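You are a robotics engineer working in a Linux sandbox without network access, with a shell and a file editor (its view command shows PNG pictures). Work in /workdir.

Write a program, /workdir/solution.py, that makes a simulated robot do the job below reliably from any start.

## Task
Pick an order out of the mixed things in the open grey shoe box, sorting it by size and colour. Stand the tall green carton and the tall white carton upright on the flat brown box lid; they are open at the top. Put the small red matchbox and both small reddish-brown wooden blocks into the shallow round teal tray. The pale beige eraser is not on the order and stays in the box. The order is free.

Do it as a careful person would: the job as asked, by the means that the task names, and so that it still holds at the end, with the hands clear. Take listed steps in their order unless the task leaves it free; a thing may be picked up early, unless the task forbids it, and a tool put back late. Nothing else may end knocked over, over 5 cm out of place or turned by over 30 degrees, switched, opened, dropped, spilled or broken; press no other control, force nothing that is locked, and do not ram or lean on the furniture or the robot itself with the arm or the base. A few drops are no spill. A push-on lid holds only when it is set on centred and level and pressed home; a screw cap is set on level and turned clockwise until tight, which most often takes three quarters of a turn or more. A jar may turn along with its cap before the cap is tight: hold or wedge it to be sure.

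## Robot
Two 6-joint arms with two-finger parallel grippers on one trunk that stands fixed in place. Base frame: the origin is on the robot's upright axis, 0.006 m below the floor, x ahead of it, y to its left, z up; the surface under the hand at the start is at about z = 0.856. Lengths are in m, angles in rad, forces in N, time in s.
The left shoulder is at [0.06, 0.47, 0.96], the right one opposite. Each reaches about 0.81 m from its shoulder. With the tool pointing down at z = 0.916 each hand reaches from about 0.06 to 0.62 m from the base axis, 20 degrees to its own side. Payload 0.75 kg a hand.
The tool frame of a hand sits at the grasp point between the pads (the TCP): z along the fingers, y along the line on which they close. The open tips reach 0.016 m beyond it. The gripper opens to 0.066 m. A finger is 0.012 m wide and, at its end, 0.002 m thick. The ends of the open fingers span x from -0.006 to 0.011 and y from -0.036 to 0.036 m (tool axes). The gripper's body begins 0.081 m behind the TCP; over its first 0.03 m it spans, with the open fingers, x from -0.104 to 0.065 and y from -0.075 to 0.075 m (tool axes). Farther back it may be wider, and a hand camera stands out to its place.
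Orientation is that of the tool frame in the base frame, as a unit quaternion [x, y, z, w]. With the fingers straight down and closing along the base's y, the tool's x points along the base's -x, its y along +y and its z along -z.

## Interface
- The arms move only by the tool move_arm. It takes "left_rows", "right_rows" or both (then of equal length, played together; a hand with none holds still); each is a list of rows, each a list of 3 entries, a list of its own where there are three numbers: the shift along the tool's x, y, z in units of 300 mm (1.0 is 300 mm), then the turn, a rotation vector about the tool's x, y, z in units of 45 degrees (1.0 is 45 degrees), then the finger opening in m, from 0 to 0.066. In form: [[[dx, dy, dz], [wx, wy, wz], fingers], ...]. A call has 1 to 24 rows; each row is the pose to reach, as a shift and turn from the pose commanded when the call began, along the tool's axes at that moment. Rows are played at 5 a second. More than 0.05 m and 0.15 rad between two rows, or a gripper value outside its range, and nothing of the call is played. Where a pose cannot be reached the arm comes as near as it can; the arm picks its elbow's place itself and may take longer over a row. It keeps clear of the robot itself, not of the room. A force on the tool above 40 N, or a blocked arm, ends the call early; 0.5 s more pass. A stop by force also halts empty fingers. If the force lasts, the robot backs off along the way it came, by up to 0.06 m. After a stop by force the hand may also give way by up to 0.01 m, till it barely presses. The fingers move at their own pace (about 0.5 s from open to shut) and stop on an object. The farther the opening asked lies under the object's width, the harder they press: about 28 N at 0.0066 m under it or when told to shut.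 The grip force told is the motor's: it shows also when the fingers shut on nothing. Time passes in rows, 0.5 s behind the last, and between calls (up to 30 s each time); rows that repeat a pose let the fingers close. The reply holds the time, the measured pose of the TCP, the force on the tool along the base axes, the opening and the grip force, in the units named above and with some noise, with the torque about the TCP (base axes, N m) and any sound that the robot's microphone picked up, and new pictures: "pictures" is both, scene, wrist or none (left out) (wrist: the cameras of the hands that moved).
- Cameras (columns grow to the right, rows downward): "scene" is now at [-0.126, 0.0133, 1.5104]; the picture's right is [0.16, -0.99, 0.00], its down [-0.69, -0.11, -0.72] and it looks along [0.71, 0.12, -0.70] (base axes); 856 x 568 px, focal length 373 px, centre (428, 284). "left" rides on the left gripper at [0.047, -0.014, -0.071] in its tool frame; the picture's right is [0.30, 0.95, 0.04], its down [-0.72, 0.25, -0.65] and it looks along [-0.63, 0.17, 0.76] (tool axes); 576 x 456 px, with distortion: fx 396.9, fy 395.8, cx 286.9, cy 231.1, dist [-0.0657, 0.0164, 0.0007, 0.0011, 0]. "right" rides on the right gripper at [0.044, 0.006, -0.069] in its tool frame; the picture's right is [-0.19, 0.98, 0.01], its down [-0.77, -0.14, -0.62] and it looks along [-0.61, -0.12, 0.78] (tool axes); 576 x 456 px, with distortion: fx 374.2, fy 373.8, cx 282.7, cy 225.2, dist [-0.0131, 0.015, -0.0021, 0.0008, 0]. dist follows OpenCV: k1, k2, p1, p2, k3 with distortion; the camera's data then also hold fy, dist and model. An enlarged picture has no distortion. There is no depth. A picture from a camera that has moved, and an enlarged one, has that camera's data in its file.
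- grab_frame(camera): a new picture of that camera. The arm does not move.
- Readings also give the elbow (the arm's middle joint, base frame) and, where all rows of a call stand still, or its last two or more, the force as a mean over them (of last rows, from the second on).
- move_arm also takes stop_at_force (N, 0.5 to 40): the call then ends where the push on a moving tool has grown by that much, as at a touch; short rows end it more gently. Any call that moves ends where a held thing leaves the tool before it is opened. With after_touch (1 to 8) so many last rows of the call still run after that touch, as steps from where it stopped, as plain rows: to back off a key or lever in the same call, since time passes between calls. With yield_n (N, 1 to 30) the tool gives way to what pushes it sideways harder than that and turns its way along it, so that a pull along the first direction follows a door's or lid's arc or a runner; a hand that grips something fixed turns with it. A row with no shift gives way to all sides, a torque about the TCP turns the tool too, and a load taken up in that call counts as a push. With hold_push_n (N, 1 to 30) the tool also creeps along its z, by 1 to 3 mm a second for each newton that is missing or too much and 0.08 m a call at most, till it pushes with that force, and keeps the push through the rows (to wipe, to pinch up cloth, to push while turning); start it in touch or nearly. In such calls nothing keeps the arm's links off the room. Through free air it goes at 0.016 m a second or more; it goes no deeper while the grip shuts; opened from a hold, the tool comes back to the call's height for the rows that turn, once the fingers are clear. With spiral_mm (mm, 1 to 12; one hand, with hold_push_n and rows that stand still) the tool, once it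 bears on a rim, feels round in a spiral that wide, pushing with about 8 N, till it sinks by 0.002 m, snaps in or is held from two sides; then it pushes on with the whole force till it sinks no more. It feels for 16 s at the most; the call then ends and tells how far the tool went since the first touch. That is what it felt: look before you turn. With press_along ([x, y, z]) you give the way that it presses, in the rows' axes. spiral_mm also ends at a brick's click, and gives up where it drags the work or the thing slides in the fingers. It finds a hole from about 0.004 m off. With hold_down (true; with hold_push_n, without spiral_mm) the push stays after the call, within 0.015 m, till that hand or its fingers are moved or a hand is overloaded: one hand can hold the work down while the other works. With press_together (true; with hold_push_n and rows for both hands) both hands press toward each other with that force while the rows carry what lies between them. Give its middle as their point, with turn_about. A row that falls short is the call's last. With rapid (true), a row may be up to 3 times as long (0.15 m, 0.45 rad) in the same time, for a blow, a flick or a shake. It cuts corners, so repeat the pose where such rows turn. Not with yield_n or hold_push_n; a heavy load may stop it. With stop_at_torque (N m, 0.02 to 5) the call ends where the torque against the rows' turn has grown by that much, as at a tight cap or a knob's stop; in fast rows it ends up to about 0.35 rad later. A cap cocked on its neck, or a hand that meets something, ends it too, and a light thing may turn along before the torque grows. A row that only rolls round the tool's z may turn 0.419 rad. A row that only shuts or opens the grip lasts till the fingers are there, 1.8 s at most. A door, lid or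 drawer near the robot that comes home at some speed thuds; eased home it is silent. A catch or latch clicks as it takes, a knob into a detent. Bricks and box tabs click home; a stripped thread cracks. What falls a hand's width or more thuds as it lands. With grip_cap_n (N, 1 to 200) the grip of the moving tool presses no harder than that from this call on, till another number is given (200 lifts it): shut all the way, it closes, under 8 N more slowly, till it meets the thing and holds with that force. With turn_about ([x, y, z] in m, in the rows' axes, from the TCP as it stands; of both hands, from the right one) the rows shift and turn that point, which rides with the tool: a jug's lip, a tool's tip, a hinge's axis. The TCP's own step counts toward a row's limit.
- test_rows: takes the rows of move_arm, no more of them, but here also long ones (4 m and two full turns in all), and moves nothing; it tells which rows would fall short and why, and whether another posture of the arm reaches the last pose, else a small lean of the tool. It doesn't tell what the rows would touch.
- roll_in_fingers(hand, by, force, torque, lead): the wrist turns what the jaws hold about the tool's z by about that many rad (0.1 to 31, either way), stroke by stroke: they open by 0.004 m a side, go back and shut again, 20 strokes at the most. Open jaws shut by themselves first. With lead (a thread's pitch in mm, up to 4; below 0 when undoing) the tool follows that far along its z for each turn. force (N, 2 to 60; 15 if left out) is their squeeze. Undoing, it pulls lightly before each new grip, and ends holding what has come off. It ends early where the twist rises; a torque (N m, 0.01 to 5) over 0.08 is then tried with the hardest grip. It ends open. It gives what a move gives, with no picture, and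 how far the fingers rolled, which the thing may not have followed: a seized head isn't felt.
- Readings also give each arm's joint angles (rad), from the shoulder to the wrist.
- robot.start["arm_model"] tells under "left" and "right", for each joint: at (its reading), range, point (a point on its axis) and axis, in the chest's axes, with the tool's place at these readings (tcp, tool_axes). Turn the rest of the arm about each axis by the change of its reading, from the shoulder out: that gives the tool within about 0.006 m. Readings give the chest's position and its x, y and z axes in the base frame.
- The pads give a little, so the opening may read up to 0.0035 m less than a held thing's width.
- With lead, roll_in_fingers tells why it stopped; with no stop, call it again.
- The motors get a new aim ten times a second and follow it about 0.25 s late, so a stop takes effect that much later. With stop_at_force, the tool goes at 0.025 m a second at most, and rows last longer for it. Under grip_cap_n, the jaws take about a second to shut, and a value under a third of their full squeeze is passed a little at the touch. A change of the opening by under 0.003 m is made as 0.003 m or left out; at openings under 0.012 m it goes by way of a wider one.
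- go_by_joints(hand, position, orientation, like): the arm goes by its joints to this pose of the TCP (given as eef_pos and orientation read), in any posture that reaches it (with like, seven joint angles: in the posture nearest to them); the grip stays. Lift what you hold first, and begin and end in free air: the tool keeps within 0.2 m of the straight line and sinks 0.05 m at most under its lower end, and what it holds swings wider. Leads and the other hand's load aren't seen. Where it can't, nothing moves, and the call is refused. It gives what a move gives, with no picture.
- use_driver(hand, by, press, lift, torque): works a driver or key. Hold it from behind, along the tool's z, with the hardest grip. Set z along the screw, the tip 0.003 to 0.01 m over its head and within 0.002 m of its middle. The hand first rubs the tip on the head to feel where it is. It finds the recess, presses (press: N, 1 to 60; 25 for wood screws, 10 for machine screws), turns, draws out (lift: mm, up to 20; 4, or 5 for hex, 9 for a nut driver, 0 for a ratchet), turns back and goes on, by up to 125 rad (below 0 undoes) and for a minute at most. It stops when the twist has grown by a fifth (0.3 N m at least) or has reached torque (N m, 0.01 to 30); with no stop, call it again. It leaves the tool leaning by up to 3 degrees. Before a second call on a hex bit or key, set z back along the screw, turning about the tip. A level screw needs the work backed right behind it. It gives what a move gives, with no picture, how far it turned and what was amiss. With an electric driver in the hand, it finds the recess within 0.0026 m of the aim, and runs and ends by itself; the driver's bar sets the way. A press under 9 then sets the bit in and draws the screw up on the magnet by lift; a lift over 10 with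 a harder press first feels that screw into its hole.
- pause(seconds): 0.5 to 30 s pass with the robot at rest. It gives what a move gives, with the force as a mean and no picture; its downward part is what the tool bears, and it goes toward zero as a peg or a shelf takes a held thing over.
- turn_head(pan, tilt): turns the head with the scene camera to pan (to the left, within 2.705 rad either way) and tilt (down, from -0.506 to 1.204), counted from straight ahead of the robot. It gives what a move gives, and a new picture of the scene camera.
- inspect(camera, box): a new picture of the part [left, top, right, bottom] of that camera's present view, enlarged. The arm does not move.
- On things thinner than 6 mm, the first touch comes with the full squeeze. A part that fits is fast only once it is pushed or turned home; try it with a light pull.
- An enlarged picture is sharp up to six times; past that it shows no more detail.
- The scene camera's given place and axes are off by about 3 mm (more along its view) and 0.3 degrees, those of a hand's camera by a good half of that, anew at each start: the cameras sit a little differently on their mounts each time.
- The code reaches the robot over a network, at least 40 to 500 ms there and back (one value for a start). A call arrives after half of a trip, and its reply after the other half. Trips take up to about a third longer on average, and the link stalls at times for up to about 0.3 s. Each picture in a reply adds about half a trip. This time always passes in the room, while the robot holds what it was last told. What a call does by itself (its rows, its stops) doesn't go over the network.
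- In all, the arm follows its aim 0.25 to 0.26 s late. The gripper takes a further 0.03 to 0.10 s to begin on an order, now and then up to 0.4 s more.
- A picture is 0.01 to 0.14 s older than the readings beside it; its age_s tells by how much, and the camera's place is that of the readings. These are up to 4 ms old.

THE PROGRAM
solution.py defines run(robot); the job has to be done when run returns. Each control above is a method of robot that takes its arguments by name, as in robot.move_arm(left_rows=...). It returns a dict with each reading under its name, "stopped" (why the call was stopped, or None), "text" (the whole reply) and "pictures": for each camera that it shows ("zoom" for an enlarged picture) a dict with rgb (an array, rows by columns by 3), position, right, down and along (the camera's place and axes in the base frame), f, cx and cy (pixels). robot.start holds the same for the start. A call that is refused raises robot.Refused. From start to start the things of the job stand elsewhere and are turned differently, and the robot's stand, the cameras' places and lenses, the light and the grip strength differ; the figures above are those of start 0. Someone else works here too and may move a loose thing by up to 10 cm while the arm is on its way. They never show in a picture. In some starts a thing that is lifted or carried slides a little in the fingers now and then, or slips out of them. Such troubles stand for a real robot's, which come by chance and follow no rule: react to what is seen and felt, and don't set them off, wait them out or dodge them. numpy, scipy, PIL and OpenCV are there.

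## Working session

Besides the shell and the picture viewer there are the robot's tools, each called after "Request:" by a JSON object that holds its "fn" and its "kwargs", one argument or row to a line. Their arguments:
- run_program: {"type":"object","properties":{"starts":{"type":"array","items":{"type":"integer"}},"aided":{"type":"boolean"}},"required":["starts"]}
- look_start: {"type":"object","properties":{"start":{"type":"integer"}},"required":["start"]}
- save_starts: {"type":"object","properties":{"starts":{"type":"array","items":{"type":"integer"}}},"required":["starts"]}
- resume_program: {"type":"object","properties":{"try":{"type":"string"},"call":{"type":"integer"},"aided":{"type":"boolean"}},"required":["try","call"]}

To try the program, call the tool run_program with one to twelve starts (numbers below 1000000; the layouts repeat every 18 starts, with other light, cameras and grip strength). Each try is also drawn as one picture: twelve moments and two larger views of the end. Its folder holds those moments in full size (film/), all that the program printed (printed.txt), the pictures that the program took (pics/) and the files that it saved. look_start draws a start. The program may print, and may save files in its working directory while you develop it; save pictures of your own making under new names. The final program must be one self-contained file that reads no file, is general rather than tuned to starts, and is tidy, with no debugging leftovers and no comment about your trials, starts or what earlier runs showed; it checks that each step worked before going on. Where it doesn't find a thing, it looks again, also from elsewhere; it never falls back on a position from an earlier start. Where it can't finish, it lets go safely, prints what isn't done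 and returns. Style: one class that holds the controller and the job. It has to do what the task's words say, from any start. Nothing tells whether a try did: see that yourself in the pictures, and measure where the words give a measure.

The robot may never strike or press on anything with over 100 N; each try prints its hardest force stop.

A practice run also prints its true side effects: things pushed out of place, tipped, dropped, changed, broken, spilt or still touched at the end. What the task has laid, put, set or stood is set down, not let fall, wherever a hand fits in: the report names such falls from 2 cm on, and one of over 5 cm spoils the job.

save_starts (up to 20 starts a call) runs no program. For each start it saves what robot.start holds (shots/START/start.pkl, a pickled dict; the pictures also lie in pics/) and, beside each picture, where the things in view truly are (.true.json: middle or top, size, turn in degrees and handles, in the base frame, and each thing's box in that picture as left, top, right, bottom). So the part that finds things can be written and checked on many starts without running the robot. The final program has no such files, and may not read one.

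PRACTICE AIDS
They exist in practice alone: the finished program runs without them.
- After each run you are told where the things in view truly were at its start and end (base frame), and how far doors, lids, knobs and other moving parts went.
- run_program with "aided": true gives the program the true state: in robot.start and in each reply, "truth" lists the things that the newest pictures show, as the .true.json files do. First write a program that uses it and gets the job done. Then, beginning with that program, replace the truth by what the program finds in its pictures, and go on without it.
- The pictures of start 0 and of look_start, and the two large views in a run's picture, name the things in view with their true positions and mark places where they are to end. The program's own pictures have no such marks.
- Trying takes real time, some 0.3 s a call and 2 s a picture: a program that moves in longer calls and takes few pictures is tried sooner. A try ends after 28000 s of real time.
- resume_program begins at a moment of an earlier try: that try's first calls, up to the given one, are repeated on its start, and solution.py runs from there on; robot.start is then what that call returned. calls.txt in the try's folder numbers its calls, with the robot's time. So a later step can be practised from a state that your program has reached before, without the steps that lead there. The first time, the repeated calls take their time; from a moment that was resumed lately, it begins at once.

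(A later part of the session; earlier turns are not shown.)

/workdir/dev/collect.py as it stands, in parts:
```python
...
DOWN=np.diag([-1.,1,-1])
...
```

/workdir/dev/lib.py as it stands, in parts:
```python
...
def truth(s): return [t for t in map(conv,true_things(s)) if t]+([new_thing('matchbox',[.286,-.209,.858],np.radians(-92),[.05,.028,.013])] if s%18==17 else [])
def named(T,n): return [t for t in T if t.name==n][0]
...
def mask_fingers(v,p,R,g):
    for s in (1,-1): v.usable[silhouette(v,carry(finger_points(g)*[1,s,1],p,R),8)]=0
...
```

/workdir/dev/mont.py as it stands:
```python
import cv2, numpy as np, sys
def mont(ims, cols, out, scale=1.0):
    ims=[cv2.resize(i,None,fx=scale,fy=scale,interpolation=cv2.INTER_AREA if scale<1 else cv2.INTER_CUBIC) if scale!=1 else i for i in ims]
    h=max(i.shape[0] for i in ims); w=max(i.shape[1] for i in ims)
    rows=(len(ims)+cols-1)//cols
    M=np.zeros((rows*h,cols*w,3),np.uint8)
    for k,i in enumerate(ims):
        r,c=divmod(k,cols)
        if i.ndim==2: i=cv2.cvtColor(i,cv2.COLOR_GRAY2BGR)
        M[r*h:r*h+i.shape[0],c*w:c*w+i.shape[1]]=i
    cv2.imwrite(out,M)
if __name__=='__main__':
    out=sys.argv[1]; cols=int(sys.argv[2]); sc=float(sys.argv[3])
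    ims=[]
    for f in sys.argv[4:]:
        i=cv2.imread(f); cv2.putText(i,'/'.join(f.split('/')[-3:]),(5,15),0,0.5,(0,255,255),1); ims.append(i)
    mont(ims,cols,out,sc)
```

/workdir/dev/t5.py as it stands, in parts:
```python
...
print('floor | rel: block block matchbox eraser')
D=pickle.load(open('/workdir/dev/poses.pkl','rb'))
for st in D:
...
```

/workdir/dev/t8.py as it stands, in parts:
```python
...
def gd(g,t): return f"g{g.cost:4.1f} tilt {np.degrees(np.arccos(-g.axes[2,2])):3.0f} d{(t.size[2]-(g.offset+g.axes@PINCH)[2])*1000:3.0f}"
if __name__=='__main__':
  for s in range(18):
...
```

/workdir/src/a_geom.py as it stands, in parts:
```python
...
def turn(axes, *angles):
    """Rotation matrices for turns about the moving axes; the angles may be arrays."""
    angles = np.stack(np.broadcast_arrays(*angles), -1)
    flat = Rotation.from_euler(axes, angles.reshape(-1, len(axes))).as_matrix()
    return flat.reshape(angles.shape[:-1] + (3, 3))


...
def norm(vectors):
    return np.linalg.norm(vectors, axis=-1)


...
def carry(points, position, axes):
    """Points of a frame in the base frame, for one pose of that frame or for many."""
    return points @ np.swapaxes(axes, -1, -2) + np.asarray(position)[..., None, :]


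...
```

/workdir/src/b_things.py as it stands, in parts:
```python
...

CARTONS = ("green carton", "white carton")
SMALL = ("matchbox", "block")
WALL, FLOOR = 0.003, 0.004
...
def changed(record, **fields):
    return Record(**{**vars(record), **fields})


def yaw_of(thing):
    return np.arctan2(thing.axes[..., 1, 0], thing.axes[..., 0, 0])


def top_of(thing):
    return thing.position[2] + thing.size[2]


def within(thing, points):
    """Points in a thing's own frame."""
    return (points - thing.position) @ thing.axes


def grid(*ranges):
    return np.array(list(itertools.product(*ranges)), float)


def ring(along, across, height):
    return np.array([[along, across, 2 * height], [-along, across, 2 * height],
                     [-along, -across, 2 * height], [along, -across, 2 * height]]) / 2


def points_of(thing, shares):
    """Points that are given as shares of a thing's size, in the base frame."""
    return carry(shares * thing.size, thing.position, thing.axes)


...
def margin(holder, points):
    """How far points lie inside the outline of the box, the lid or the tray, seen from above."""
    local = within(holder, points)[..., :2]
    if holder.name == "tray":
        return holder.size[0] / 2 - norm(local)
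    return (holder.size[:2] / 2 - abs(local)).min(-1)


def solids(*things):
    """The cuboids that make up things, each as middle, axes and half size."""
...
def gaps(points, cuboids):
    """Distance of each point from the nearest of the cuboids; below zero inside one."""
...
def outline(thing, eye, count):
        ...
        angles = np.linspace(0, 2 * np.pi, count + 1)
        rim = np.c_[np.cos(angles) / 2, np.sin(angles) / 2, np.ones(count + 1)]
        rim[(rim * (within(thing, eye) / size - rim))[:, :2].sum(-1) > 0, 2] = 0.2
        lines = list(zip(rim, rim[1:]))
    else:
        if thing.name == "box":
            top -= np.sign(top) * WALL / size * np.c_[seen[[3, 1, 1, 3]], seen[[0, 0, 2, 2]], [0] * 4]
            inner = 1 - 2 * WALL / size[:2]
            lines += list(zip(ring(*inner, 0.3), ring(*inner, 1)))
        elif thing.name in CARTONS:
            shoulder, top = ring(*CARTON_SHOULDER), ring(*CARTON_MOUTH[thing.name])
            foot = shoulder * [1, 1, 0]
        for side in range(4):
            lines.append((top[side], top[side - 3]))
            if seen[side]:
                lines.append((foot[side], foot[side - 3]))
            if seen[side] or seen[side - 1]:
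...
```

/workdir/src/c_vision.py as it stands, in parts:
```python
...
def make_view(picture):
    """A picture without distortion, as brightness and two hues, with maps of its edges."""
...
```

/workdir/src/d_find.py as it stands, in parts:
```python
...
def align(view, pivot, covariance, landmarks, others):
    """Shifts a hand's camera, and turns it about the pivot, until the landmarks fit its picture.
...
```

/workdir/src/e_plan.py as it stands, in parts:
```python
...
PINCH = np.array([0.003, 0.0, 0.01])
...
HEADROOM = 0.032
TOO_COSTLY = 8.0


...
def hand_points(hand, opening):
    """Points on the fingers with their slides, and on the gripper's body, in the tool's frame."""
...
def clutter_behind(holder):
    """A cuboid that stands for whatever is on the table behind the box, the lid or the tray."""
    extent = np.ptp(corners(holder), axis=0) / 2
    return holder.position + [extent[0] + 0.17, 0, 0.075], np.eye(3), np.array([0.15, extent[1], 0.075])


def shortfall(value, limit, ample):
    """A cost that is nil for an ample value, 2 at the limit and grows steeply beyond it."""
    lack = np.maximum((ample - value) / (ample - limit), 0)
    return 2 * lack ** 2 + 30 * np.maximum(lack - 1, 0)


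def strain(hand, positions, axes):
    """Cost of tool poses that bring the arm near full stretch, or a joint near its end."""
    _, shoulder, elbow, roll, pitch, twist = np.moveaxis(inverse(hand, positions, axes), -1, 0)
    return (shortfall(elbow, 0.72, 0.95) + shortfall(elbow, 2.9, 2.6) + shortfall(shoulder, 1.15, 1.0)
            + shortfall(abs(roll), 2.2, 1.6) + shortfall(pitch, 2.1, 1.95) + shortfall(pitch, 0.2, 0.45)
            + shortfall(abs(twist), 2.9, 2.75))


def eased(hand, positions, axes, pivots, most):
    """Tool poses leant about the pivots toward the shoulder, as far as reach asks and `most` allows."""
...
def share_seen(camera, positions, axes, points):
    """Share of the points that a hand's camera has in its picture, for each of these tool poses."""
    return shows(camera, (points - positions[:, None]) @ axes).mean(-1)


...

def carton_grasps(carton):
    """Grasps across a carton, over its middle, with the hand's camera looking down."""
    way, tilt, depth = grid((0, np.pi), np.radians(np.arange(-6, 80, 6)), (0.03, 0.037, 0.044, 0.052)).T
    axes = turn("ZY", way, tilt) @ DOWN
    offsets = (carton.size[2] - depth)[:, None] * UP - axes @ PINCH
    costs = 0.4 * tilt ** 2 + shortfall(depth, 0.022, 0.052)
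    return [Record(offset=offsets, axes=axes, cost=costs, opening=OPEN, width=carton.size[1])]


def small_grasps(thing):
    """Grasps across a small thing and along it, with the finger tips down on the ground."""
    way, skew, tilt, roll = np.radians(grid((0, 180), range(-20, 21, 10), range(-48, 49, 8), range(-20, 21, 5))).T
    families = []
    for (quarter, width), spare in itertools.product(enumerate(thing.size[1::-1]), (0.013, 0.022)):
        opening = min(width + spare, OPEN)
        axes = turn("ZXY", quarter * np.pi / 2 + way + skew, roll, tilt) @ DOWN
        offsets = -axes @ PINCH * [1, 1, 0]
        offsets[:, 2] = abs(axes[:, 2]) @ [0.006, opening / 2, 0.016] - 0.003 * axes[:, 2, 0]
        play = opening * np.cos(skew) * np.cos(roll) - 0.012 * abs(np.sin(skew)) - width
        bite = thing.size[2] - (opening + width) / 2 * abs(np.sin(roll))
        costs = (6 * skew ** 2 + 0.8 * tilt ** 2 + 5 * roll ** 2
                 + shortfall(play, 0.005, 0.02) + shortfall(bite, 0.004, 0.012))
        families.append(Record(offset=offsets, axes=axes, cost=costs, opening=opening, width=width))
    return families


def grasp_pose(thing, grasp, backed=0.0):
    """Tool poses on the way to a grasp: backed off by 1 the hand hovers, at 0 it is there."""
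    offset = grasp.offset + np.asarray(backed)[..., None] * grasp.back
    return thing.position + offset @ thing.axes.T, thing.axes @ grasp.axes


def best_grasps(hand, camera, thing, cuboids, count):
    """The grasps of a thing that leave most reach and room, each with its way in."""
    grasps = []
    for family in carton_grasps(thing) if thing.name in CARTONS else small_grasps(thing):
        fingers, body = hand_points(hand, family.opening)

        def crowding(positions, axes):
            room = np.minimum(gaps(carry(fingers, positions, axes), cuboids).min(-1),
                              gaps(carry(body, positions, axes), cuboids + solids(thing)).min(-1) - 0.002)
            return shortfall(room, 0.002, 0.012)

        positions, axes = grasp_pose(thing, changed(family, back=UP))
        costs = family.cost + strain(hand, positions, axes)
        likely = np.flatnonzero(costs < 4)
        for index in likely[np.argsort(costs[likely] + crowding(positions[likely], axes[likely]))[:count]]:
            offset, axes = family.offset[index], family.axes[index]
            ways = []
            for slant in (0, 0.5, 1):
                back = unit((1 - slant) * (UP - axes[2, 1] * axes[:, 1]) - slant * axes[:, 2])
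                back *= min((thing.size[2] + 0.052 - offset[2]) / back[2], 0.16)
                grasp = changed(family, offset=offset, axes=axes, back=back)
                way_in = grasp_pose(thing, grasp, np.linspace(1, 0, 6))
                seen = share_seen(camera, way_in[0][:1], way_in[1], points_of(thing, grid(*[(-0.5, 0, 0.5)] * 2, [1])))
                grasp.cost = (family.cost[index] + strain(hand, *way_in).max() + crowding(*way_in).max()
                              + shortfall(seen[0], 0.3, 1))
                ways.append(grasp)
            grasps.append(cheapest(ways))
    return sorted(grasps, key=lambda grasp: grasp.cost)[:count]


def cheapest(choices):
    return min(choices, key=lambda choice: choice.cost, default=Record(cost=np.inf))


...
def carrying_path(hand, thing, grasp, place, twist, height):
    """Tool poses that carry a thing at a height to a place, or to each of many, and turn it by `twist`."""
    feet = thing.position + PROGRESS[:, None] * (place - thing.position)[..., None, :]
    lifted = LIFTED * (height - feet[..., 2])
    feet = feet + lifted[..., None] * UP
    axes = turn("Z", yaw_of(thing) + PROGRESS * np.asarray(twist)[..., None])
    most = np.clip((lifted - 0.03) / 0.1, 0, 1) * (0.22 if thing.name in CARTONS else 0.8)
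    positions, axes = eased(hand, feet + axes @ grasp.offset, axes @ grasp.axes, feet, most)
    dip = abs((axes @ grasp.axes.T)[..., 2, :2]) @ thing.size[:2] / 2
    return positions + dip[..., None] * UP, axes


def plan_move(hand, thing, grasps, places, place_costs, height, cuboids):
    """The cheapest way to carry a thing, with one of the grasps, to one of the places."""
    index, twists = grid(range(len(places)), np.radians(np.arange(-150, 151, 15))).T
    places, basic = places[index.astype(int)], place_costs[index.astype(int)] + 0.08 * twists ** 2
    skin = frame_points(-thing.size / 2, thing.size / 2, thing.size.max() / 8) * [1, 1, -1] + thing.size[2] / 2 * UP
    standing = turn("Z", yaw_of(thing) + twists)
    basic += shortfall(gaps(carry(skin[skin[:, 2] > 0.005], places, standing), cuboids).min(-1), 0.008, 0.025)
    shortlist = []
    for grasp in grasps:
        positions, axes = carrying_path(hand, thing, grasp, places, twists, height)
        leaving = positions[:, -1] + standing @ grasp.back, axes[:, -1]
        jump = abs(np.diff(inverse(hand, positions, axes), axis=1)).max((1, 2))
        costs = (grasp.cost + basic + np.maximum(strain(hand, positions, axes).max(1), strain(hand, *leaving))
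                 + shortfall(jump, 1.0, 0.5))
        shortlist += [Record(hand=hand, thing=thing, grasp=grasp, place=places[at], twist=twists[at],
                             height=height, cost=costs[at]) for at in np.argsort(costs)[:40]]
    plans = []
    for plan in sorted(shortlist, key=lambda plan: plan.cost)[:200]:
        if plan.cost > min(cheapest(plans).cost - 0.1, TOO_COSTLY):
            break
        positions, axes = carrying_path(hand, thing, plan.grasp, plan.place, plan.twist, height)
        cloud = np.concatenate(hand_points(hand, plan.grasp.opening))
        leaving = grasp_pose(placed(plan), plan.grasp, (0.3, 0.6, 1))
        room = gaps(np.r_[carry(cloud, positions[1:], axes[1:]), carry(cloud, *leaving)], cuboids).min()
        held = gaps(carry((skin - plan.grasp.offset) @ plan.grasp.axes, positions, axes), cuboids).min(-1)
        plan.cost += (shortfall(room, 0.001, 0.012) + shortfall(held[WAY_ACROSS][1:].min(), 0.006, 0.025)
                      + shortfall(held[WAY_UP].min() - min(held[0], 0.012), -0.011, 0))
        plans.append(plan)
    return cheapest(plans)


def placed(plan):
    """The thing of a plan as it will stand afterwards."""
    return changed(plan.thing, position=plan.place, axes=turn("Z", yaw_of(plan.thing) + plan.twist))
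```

```bash
cd /workdir && cat > dev/t9.py <<'EOF'
from t8 import *
np.set_printoptions(precision=1)
for s in (0,4,6,10):
    T=truth(s); box=named(T,'box'); g=named(T,CARTONS[0]); w=named(T,CARTONS[1])
    print(s,'green',g.position*1000,np.degrees(yaw_of(g)).round(),g.size*1000,'white rel',within(g,w.position)*1000,np.degrees(yaw_of(w)).round(),w.size*1000)
    for t,o,h in((g,w,'left'),(w,g,'left'),(w,g,'right')):
        f=carton_grasps(t)[0]; P,A=grasp_pose(t,changed(f,back=UP)); fi,bo=hand_points(h,OPEN)
        r=gaps(carry(np.r_[fi,bo],P,A),solids(o)).min(-1).reshape(2,-1,4)*1000; e=norm(P-.19974*A[...,2]-SHOULDER[h]).reshape(2,-1,4)*1000
        k=e[:,-1,0].argmin()
        print('  ',t.name[0],h[0],'room d30',r[k,:,0].round().astype(int),'d37',r[k,:,1].round().astype(int),'reach',e[k,::2,0].round().astype(int))
EOF
python3 dev/t9.py
```

```text
0 green [447. 140. 860.] 8.0 [114.  53. 179.] white rel [-20.1 -70.9   0. ] -176.0 [118.  49. 175.]
   g l room d30 [  4   4   4   1   0  -1  -4  -6  -8  -8 -11 -15 -15 -15 -15] d37 [  1   1   1   0  -3  -4  -8  -9  -8 -11 -15 -15 -15 -15 -15] reach [582 556 528 500 473 449 428 413]
   w l room d30 [-2 -2 -5 -5 -3 -5 -7 -7 -7 -7 -7 -7 -8 -8 -8] d37 [ -4  -4  -5  -6  -6  -7  -7  -8  -7  -7  -9 -10  -9  -8  -8] reach [619 593 567 540 515 492 473 459]
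   w r room d30 [-2 -2 -5 -5 -3 -5 -7 -7 -7 -7 -7 -7 -8 -8 -8] d37 [ -4  -4  -5  -6  -6  -7  -7  -8  -7  -7  -9 -10  -9  -8  -8] reach [715 689 662 635 610 588 570 557]
4 green [386.  30. 846.] -166.0 [123.  57. 195.] white rel [12.3 70.1  0. ] 15.0 [118.  49. 175.]
   g l room d30 [  8   8   8   7   7   5   4   2   1  -2  -5  -5  -5 -11 -12] d37 [  6   6   6   5   4   3   1  -1  -3  -5  -5  -7 -12 -12 -12] reach [613 598 582 565 550 536 523 514]
   w l room d30 [ -9  -9  -8  -8 -10 -10 -10 -11 -10 -10 -12 -11 -10 -10 -10] d37 [-12  -9 -10 -11 -11 -11 -11 -11 -12 -13 -13 -11 -10 -10 -10] reach [660 647 634 622 610 599 590 584]
   w r room d30 [ -9  -9  -8  -8 -10 -10 -10 -11 -10 -10 -12 -11 -10 -10 -10] d37 [-12  -9 -10 -11 -11 -11 -11 -11 -12 -13 -13 -11 -10 -10 -10] reach [606 574 541 507 475 445 421 405]
6 green [368.  21. 855.] -168.0 [128.  59. 176.] white rel [-3.3 80.5  0. ] -172.0 [108.  45. 160.]
   g l room d30 [17 17 16 14 13 11  9  7  7  4  1  1  0 -1 -1] d37 [15 14 13 11 10  7  6  5  3  1  1  1  0 -1 -1] reach [606 591 575 559 544 530 518 510]
   w l room d30 [  0  -1  -2  -5  -5  -9  -8 -11 -12 -12 -12 -12 -12 -15 -15] d37 [ -3  -4  -4  -6  -9  -9 -11 -11 -12 -12 -12 -13 -15 -15 -15] reach [671 654 637 620 605 591 581 573]
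   w r room d30 [  0  -1  -2  -5  -5  -9  -8 -11 -12 -12 -12 -12 -12 -15 -15] d37 [ -3  -4  -4  -6  -9  -9 -11 -11 -12 -12 -12 -13 -15 -15 -15] reach [590 560 530 500 471 445 424 409]
10 green [400.  42. 855.] 179.0 [116.  53. 197.] white rel [-1.4 83.   0. ] 172.0 [122.  51. 181.]
   g l room d30 [17 16 15 13 12  9  7  4  3  3  0 -4 -4 -4 -4] d37 [14 13 12 10  8  6  3  3  2  0 -5 -4 -4 -4 -4] reach [621 596 569 542 516 492 472 457]
   w l room d30 [  4   2  -1  -2  -4  -7  -5  -9  -9  -9  -8  -8 -10 -12 -11] d37 [  0  -1  -2  -6  -6  -7  -8  -9  -9  -9  -8 -11 -12 -12 -11] reach [676 649 621 593 566 542 523 509]
   w r room d30 [  4   2  -1  -2  -4  -7  -5  -9  -9  -9  -8  -8 -10 -12 -11] d37 [  0  -1  -2  -6  -6  -7  -8  -9  -9  -9  -8 -11 -12 -12 -11] reach [613 593 571 550 530 512 497 485]
```

```bash
cd /workdir && for r in runs/002_start0 runs/003_start0 runs/005_start19 runs/006_start0; do echo $r; ls $r/pics | grep png | tr '\n' ' '; echo; done
```

```text
runs/002_start0
000_left.png 000_right.png 000_scene.png 002_scene.png 005_zoom.png 008_zoom.png 012_zoom.png 015_zoom.png 019_zoom.png 023_zoom.png 025_right.png 026_zoom.png 
runs/003_start0
000_left.png 000_right.png 000_scene.png 005_scene.png 006_zoom.png 007_zoom.png 008_scene.png 012_zoom.png 014_zoom.png 017_zoom.png 019_zoom.png 022_zoom.png 025_zoom.png 028_zoom.png 030_zoom.png 031_right.png 033_right.png 034_zoom.png 035_right.png 037_zoom.png 
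runs/005_start19
000_left.png 000_right.png 000_scene.png 
runs/006_start0
000_left.png 000_right.png 000_scene.png 004_scene.png 006_left.png 007_zoom.png 008_left.png 010_zoom.png 011_left.png 012_zoom.png 013_left.png 015_zoom.png 017_left.png 019_zoom.png 027_zoom.png 030_left.png 031_zoom.png 033_left.png 035_zoom.png 036_left.png 037_zoom.png 038_left.png 040_zoom.png 041_left.png 042_zoom.png 045_left.png 046_zoom.png 055_zoom.png 058_left.png 059_zoom.png 060_scene.png 
```

```bash
cd /workdir && python3 dev/mont.py view/a.png 3 0.62 runs/003_start0/pics/0{12,14,17,19,22,25}_zoom.png runs/006_start0/pics/0{10,12,15}_zoom.png
```

```text
(no output)
```

View /workdir/view/a.png

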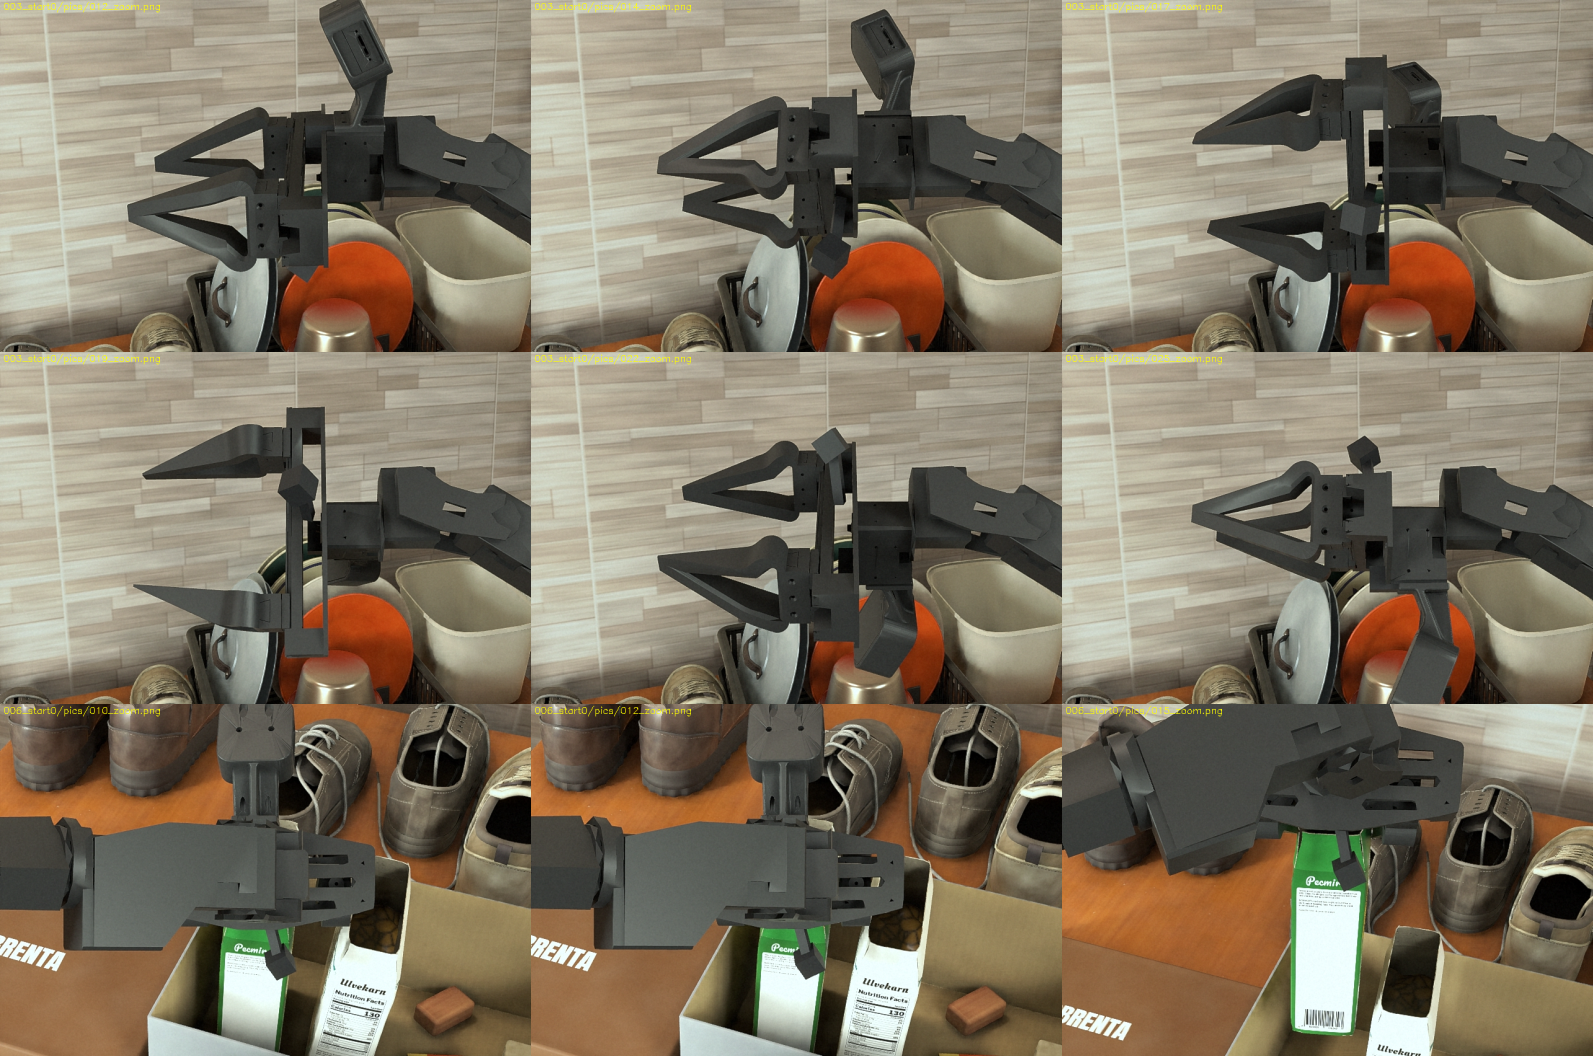

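```bash
cd /workdir && python3 - <<'EOF'
s=open('src/e_plan.py').read()
a=s.index('def carton_grasps'); b=s.index('def small_grasps')
s=s[:a]+'''def carton_grasps(carton):
    """Grasps across a carton, over its middle, with the hand's camera looking down."""
    way, tilt, depth, aside = grid((0, np.pi), np.radians(np.arange(-6, 80, 6)),
                                   (0.031, 0.037, 0.044, 0.052), (-1, 0, 1)).T
    axes = turn("XZY", -0.05 * aside, way, tilt) @ DOWN
    play = (OPEN - carton.size[1]) / 2
    offsets = np.c_[0 * aside, 0.5 * play * aside, carton.size[2] - depth] - axes @ PINCH
    costs = 0.4 * tilt ** 2 + shortfall(depth, 0.022, 0.052) + 0.8 * abs(aside)
    return [Record(offset=offsets, axes=axes, cost=costs, opening=OPEN, width=carton.size[1])]


'''+s[b:]
a=s.index('def grasp_pose'); b=s.index('def best_grasps')
s=s[:a]+'''def grasp_pose(thing, grasp):
    return thing.position + (thing.axes @ grasp.offset[..., None])[..., 0], thing.axes @ grasp.axes


def way_in(hand, thing, grasp):
    """Seven tool poses, from where the hand hovers over a thing down to the grasp."""
    position, axes = grasp_pose(thing, grasp)
    positions = carry(np.linspace(1, 0, 7)[:, None] * grasp.back, position, thing.axes)
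    above = positions[..., 2] - thing.position[..., None, 2] - thing.size[2]
    return eased(hand, positions, axes[..., None, :, :], positions, np.clip(5 * (above - 0.005), 0, 0.3))


'''+s[b:]
s=s.replace("grasp_pose(thing, changed(family, back=UP))","grasp_pose(thing, family)")
s=s.replace('''                way_in = grasp_pose(thing, grasp, np.linspace(1, 0, 6))
                seen = share_seen(camera, way_in[0][:1], way_in[1], points_of(thing, grid(*[(-0.5, 0, 0.5)] * 2, [1])))
                grasp.cost = (family.cost[index] + strain(hand, *way_in).max() + crowding(*way_in).max()
''','''                poses = way_in(hand, thing, grasp)
                seen = share_seen(camera, *poses, points_of(thing, grid((-0.5, 0, 0.5), (-0.5, 0, 0.5), [1])))
                grasp.cost = (family.cost[index] + strain(hand, *poses).max() + crowding(*poses).max()
''')
s=s.replace("        leaving = positions[:, -1] + standing @ grasp.back, axes[:, -1]\n","        leaving = way_in(hand, changed(thing, position=places, axes=standing), grasp)\n")
s=s.replace("strain(hand, *leaving))\n","strain(hand, *leaving).max(1))\n")
s=s.replace("leaving = grasp_pose(placed(plan), plan.grasp, (0.3, 0.6, 1))","leaving = way_in(hand, placed(plan), plan.grasp)")
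s=s.replace("return shortfall(room, 0.002, 0.012)","return shortfall(room, 0.001, 0.012)")
s=s.replace("(0.22 if thing.name","(0.26 if thing.name")
s+='''def obstacles(things):
    """Cuboids that a hand and its load keep clear of; a finger may brush a small thing."""
    cuboids = []
    for thing in things:
        if thing.name in HOLDERS:
            cuboids.append(clutter_behind(thing))
        if thing.name == "box" or thing.name in CARTONS:
            cuboids += solids(thing)
        elif thing.name not in HOLDERS:
            cuboids += solids(changed(thing, size=thing.size - [0.004, 0.004, 0]))
    return cuboids


def plan_onto_lid(cameras, carton, box, lid, others):
    """The best way for either hand to stand a carton on the lid; the first one goes to its far half."""
    cuboids = obstacles([box, lid] + others)
    half = np.sign(within(lid, box.position)[1])
    for other in others:
        if other.name in CARTONS and margin(lid, other.position) > 0:
            half = np.sign(within(lid, other.position)[1])
    spots = grid((-0.025, 0, 0.025), np.linspace(-0.085, 0.085, 7), [lid.size[2]])
    costs = (norm(spots[:, :2] - [0, -0.07 * half]) / 0.08) ** 2
    return cheapest(plan_move(hand, carton, best_grasps(hand, camera, carton, cuboids, 14),
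                              carry(spots, lid.position, lid.axes), costs, top_of(box) + HEADROOM, cuboids)
                    for hand, camera in cameras.items())


def plan_relay(cameras, carton, box, lid, others):
    """The best way to shift a carton within the box to where the hand nearest the lid can take it."""
    taker = min(cameras, key=lambda hand: norm(SHOULDER[hand] - lid.position))
    cuboids = obstacles([box, lid] + others)
    places = carry(grid((-0.025, 0, 0.025), np.linspace(-0.1, 0.1, 11), [FLOOR]), box.position, box.axes)
    places = places[np.argsort(norm(places - SHOULDER[taker]))]
    plans = []
    for hand, camera in cameras.items():
        grasps = best_grasps(hand, camera, carton, cuboids, 14)
        for twist in TWISTS:
            plan = plan_move(hand, carton, grasps, places, 25 * norm(places - places[0]),
                             carton.position[2] + HEADROOM, cuboids, [twist])
            if plan.cost < TOO_COSTLY:
                plan.cost += plan_onto_lid({taker: cameras[taker]}, placed(plan), box, lid, others).cost
                plan.cost -= 25 * norm(plan.place - places[0])
                plans.append(plan)
    return cheapest(plans)


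def plan_into_tray(cameras, thing, box, tray, others):
    """The best way for the hand nearest the tray to lay a small thing into it."""
    hand = min(cameras, key=lambda hand: norm(SHOULDER[hand] - tray.position))
    cuboids = obstacles([box, tray] + others)
    radius, angle = grid((0.02, 0.04), np.arange(12) * np.pi / 6).T
    places = tray.position + np.c_[radius * np.cos(angle), radius * np.sin(angle), FLOOR + 0 * angle]
    return plan_move(hand, thing, best_grasps(hand, cameras[hand], thing, cuboids, 14), places,
                     25 * (0.04 - radius), top_of(box) + HEADROOM, cuboids)


'''
s=s.replace("place_costs, height, cuboids):","place_costs, height, cuboids, twists=TWISTS):").replace("grid(range(len(places)), np.radians(np.arange(-150, 151, 15)))","grid(range(len(places)), twists)")
s=s.replace("TOO_COSTLY = 8.0\n","TOO_COSTLY = 10.0\nTWISTS = np.radians(np.arange(-135, 136, 15))\n")
open('src/e_plan.py','w').write(s)
s=open('src/b_things.py').read()
s=s.replace('CARTONS = (','HOLDERS = ("box", "lid", "tray")\nCARTONS = (',1)
open('src/b_things.py','w').write(s)
s=open('dev/t8.py').read()
s=s[:s.index("if __name__")]+'''def pd(p): return f'{p.cost:4.1f}'+(f' {p.hand[0]} {gd(p.grasp,p.thing)} a{p.grasp.offset[1]*1000:2.0f} tw {np.degrees(p.twist):4.0f}' if p.cost<99 else '')
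if __name__=='__main__':
  for s in range(18):
    T=truth(s); box=named(T,'box'); lid=named(T,'lid'); tray=named(T,'tray'); T=[t for t in T if t.name not in HOLDERS]; cams={h:camera(s,h) for h in SIDE}; line=f'{s:2d}'; t0=time.time()
    for n in CARTONS:
        t=named(T,n); T=[o for o in T if o is not t]
        p=plan_onto_lid(cams,t,box,lid,T); line+=f' | {n[0]} '+pd(p)
        if p.cost>3 and n==CARTONS[1]:
            p=plan_relay(cams,t,box,lid,T); line+=' R '+pd(p)
            if p.cost<99: line+=str((within(box,p.place)[:2]*1000).round()); p=plan_onto_lid(cams,placed(p),box,lid,T); line+=' > '+pd(p)
        if p.cost<99: T.append(placed(p))
    print(line,f'{time.time()-t0:.1f}'); line='     '; t0=time.time()
    todo=[t for t in T if t.name in SMALL]
    while todo:
        p=cheapest(plan_into_tray(cams,t,box,tray,[o for o in T if o is not t]) for t in todo)
        if p.cost>99: line+=' FAIL'; break
        line+=f' | {p.thing.name[0]} {p.cost:4.1f} g{p.grasp.cost:4.1f} w{p.grasp.width*1000:.0f}/{p.grasp.opening*1000:.0f} {np.round(Rotation.from_matrix(p.grasp.axes@DOWN).as_euler("ZXY",degrees=True)).astype(int)} tw{np.degrees(p.twist):4.0f}'
        todo=[o for o in todo if o is not p.thing]; T=[o for o in T if o is not p.thing]+[placed(p)]
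    print(line,f'{time.time()-t0:.1f}')
'''
open('dev/t8.py','w').write(s)
EOF
python3 dev/t8.py
```

```text
 0 | g  2.8 l g 2.6 tilt   7 d 37 a 4 tw    0 | w  0.4 l g 0.4 tilt  42 d 44 a 0 tw    0 1.0
      | m  0.8 g 0.8 w54/66 [ 90   0 -16] tw   0 | b  0.8 g 0.7 w28/50 [  0  15 -16] tw   0 | b  2.5 g 1.9 w28/50 [-160   15  -32] tw  45 4.1
 1 | g  0.7 l g 0.7 tilt  36 d 44 a 0 tw   15 | w  0.5 l g 0.4 tilt  42 d 44 a 0 tw    0 1.1
      | b  0.1 g 0.1 w49/66 [90  5  0] tw   0 | b  0.1 g 0.1 w49/66 [ 90   0 -16] tw -15 | m  2.8 g 0.8 w29/42 [ 0  5 32] tw -60 5.2
 2 | g  0.8 l g 0.7 tilt  30 d 44 a 0 tw    0 | w  8.3 l g 6.3 tilt  72 d 44 a-4 tw    0 R  0.9 r g 0.5 tilt  12 d 52 a 0 tw  -30[ 0. 60.] >  0.4 l g 0.4 tilt  42 d 44 a 0 tw    0 14.0
      | m  0.3 g 0.3 w32/54 [-170    0   -8] tw   0 | b  0.7 g 0.6 w54/66 [ 90   0 -16] tw -30 | b  2.0 g 1.5 w54/66 [-90 -10 -24] tw -60 4.9
 3 | g  0.4 l g 0.3 tilt  36 d 44 a 0 tw    0 | w  0.6 l g 0.5 tilt  60 d 52 a 0 tw   15 1.2
      | m  0.1 g 0.1 w28/50 [180   0  -8] tw -15 | b  0.2 g 0.2 w49/66 [90  0 16] tw   0 | b  0.4 g 0.3 w49/66 [ 90  -5 -24] tw -15 4.6
 4 | g  2.7 l g 2.5 tilt  30 d 31 a-3 tw    0 | w  inf R  0.8 r g 0.4 tilt  42 d 44 a 0 tw  -30[ 0. 60.] >  0.4 l g 0.3 tilt  36 d 52 a 0 tw   15 10.2
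      | b  0.0 g 0.0 w47/66 [-90   0  -8] tw   0 | m  0.2 g 0.2 w29/51 [  0   5 -24] tw  15 | b  0.4 g 0.3 w28/50 [  0 -10 -24] tw -60 4.7
 5 | g  0.8 l g 0.6 tilt   0 d 44 a 0 tw    0 | w  0.3 l g 0.3 tilt  36 d 52 a 0 tw    0 1.3
      | b  0.1 g 0.1 w29/51 [0 0 8] tw   0 | b  0.3 g 0.1 w49/66 [ 90   0 -16] tw -45 | m  2.5 g 1.0 w28/50 [170  -5 -32] tw -45 4.6
 6 | g  1.5 l g 1.3 tilt  30 d 37 a 0 tw    0 | w  4.5 l g 3.2 tilt  60 d 37 a-5 tw   15 R  0.3 r g 0.1 tilt  24 d 52 a 0 tw  -15[-25.  80.] >  0.2 l g 0.1 tilt  30 d 52 a 0 tw   15 13.7
      | b  0.0 g 0.0 w31/53 [ 0  0 -8] tw   0 | b  0.5 g 0.5 w52/66 [ 90   0 -24] tw   0 | m  3.2 g 1.6 w57/66 [ 90  -5 -16] tw -60 4.4
 7 | g  0.4 l g 0.3 tilt  30 d 44 a 0 tw    0 | w  1.7 l g 1.6 tilt  60 d 44 a-4 tw   15 1.2
      | m  0.1 g 0.1 w30/52 [180   0 -16] tw   0 | b  0.3 g 0.3 w51/66 [ 90   0 -16] tw -30 | b  0.8 g 0.7 w51/66 [-90  -5 -32] tw -30 4.8
 8 | g  0.6 l g 0.5 tilt  18 d 52 a 0 tw   30 | w  0.3 l g 0.2 tilt  42 d 52 a 0 tw   15 0.7
      | b  0.0 g 0.0 w29/51 [180   0  -8] tw   0 | m  1.3 g 1.2 w55/66 [ 90  -5 -16] tw   0 | b  2.4 g 1.4 w49/66 [80  5 32] tw -60 5.2
 9 | g  0.5 l g 0.5 tilt  12 d 52 a 0 tw   15 | w  0.3 l g 0.3 tilt  36 d 52 a 0 tw    0 0.9
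      | b  0.1 g 0.1 w48/66 [-90   0  -8] tw   0 | m  0.3 g 0.2 w50/66 [ 90   0 -16] tw -30 | b  1.0 g 0.7 w29/42 [180   5 -24] tw  90 3.9
10 | g  1.6 l g 1.3 tilt  24 d 37 a 0 tw    0 | w  0.5 l g 0.4 tilt  48 d 44 a 0 tw   15 1.2
      | b  0.1 g 0.1 w47/66 [ 90   0 -16] tw -15 | b  0.2 g 0.2 w28/50 [180  -5  24] tw   0 | m  2.3 g 0.2 w31/53 [-170    0   -8] tw  90 4.7
11 | g  0.7 l g 0.5 tilt  42 d 44 a 0 tw    0 | w  inf R  0.8 r g 0.1 tilt  24 d 52 a 0 tw  -15[-25. 100.] >  0.6 l g 0.5 tilt  54 d 44 a 0 tw    0 11.1
      | b  0.1 g 0.1 w48/66 [90  0 -8] tw   0 | b  0.1 g 0.1 w29/51 [180   0 -24] tw   0 | m  1.8 g 0.9 w53/66 [90  0 16] tw -15 4.9
12 | g  0.3 l g 0.3 tilt  36 d 44 a 0 tw    0 | w  inf R  0.2 r g 0.0 tilt  18 d 52 a 0 tw  -15[-25. 100.] >  0.2 l g 0.1 tilt  24 d 52 a 0 tw   15 10.0
      | b  0.1 g 0.1 w32/54 [180   0 -24] tw -15 | m  0.1 g 0.1 w28/50 [180   5   0] tw   0 | b  3.1 g 0.7 w54/66 [ 90   5 -16] tw-120 4.8
13 | g  0.6 l g 0.6 tilt  36 d 44 a 0 tw    0 | w  0.4 l g 0.4 tilt  54 d 52 a 0 tw    0 0.9
      | b  1.2 g 1.2 w54/66 [-90   0 -32] tw  15 | m  1.8 g 1.4 w29/42 [  0 -10   0] tw   0 | b  2.8 g 1.8 w54/66 [-90  -5  -8] tw-135 3.6
14 | g  0.4 l g 0.3 tilt  36 d 44 a 0 tw    0 | w  5.0 l g 3.9 tilt  66 d 44 a 5 tw    0 R  0.5 r g 0.0 tilt  18 d 52 a 0 tw  -15[-25. 100.] >  0.3 l g 0.2 tilt  30 d 52 a 0 tw   15 13.4
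      | b  0.0 g 0.0 w46/66 [-90   0   0] tw -15 | b  0.2 g 0.2 w28/50 [  0   0 -24] tw  15 | m  1.0 g 0.4 w52/66 [ 90   0 -16] tw-105 4.4
15 | g  0.1 l g 0.1 tilt   6 d 52 a 0 tw   15 | w  0.1 l g 0.0 tilt  18 d 52 a 0 tw    0 0.9
      | b  0.6 g 0.4 w51/66 [ 90   5 -16] tw   0 | b  1.4 g 1.2 w51/66 [ 90 -10 -32] tw -15 | m  3.6 g 1.5 w49/66 [90  0  8] tw -30 4.6
16 | g  0.6 l g 0.5 tilt  30 d 44 a 0 tw    0 | w  inf R  0.4 r g 0.1 tilt  24 d 52 a 0 tw    0[-25. 100.] >  0.3 l g 0.3 tilt  42 d 52 a 0 tw    0 10.4
      | b  0.2 g 0.2 w50/66 [-90   0 -16] tw -30 | m  0.4 g 0.4 w31/53 [180   0  24] tw -15 | b  0.7 g 0.1 w30/52 [180   5   8] tw  45 4.8
17 | g  0.5 l g 0.4 tilt  42 d 44 a 0 tw    0 | w  inf R  0.9 r g 0.3 tilt  24 d 52 a 0 tw  -30[-0. 80.] >  0.5 l g 0.4 tilt  42 d 44 a 0 tw   15 11.2
      | b  0.0 g 0.0 w30/52 [180   0  -8] tw   0 | m  0.3 g 0.2 w50/66 [-90   0 -16] tw -45 | b  1.8 g 0.9 w50/66 [-90 -10 -32] tw  15 4.9
```

```bash
cd /workdir && cat > dev/t10.py <<'EOF'
from lib import *
import lib
D=pickle.load(open('/workdir/dev/poses.pkl','rb'))
src=open('/workdir/src/b_things.py').read()
V=[]
for st in D:
    for r in D[st][::2]:
        v=make_view(r['pic']); mask_fingers(v,r['p'],r['R'],.066); v.edge_gap=v.edge_gap.astype(np.float16); V.append((st,r,v))
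for var in ('rim','floor'):
    if var=='floor': exec(src.replace("list(zip(ring(*inner, 0.3), ring(*inner, 1)))","list(zip(ring(*inner, 0.3), ring(*inner, 1)))+list(zip(ring(*inner, .03), np.roll(ring(*inner, .03),1,0)))"),lib.__dict__)
    E=[];Sc=[]
    for st,r,v in V:
        T=truth(st); H=[named(T,n) for n in HOLDERS]
        w,d,C,e=align(v,r['p'],np.diag([.012]*3+[.045]*3)**2,H,[named(T,n) for n in CARTONS])
        dd=d-r['d']; c=H[0].position
        E.append([norm(dd[:3])*1000,norm(dd[3:])*1000,norm(dd[:3]+np.cross(dd[3:],c-r['p']))*1000]); Sc.append(e)
    print(var,np.percentile(E,[50,90,97,100],axis=0).T,np.percentile(Sc,[0,10,50])*100)
EOF
python3 dev/t10.py
```

```text
rim [[ 5.2  9.1 12.  27.3]
 [15.4 31.7 42.3 75.3]
 [ 2.   5.9 10.5 35.2]] [55.1 78.8 87.6]
floor [[ 4.7  8.7 10.8 19.5]
 [15.  35.4 42.2 49.5]
 [ 1.9  4.9  8.7 11.5]] [52.3 69.1 77.7]
```

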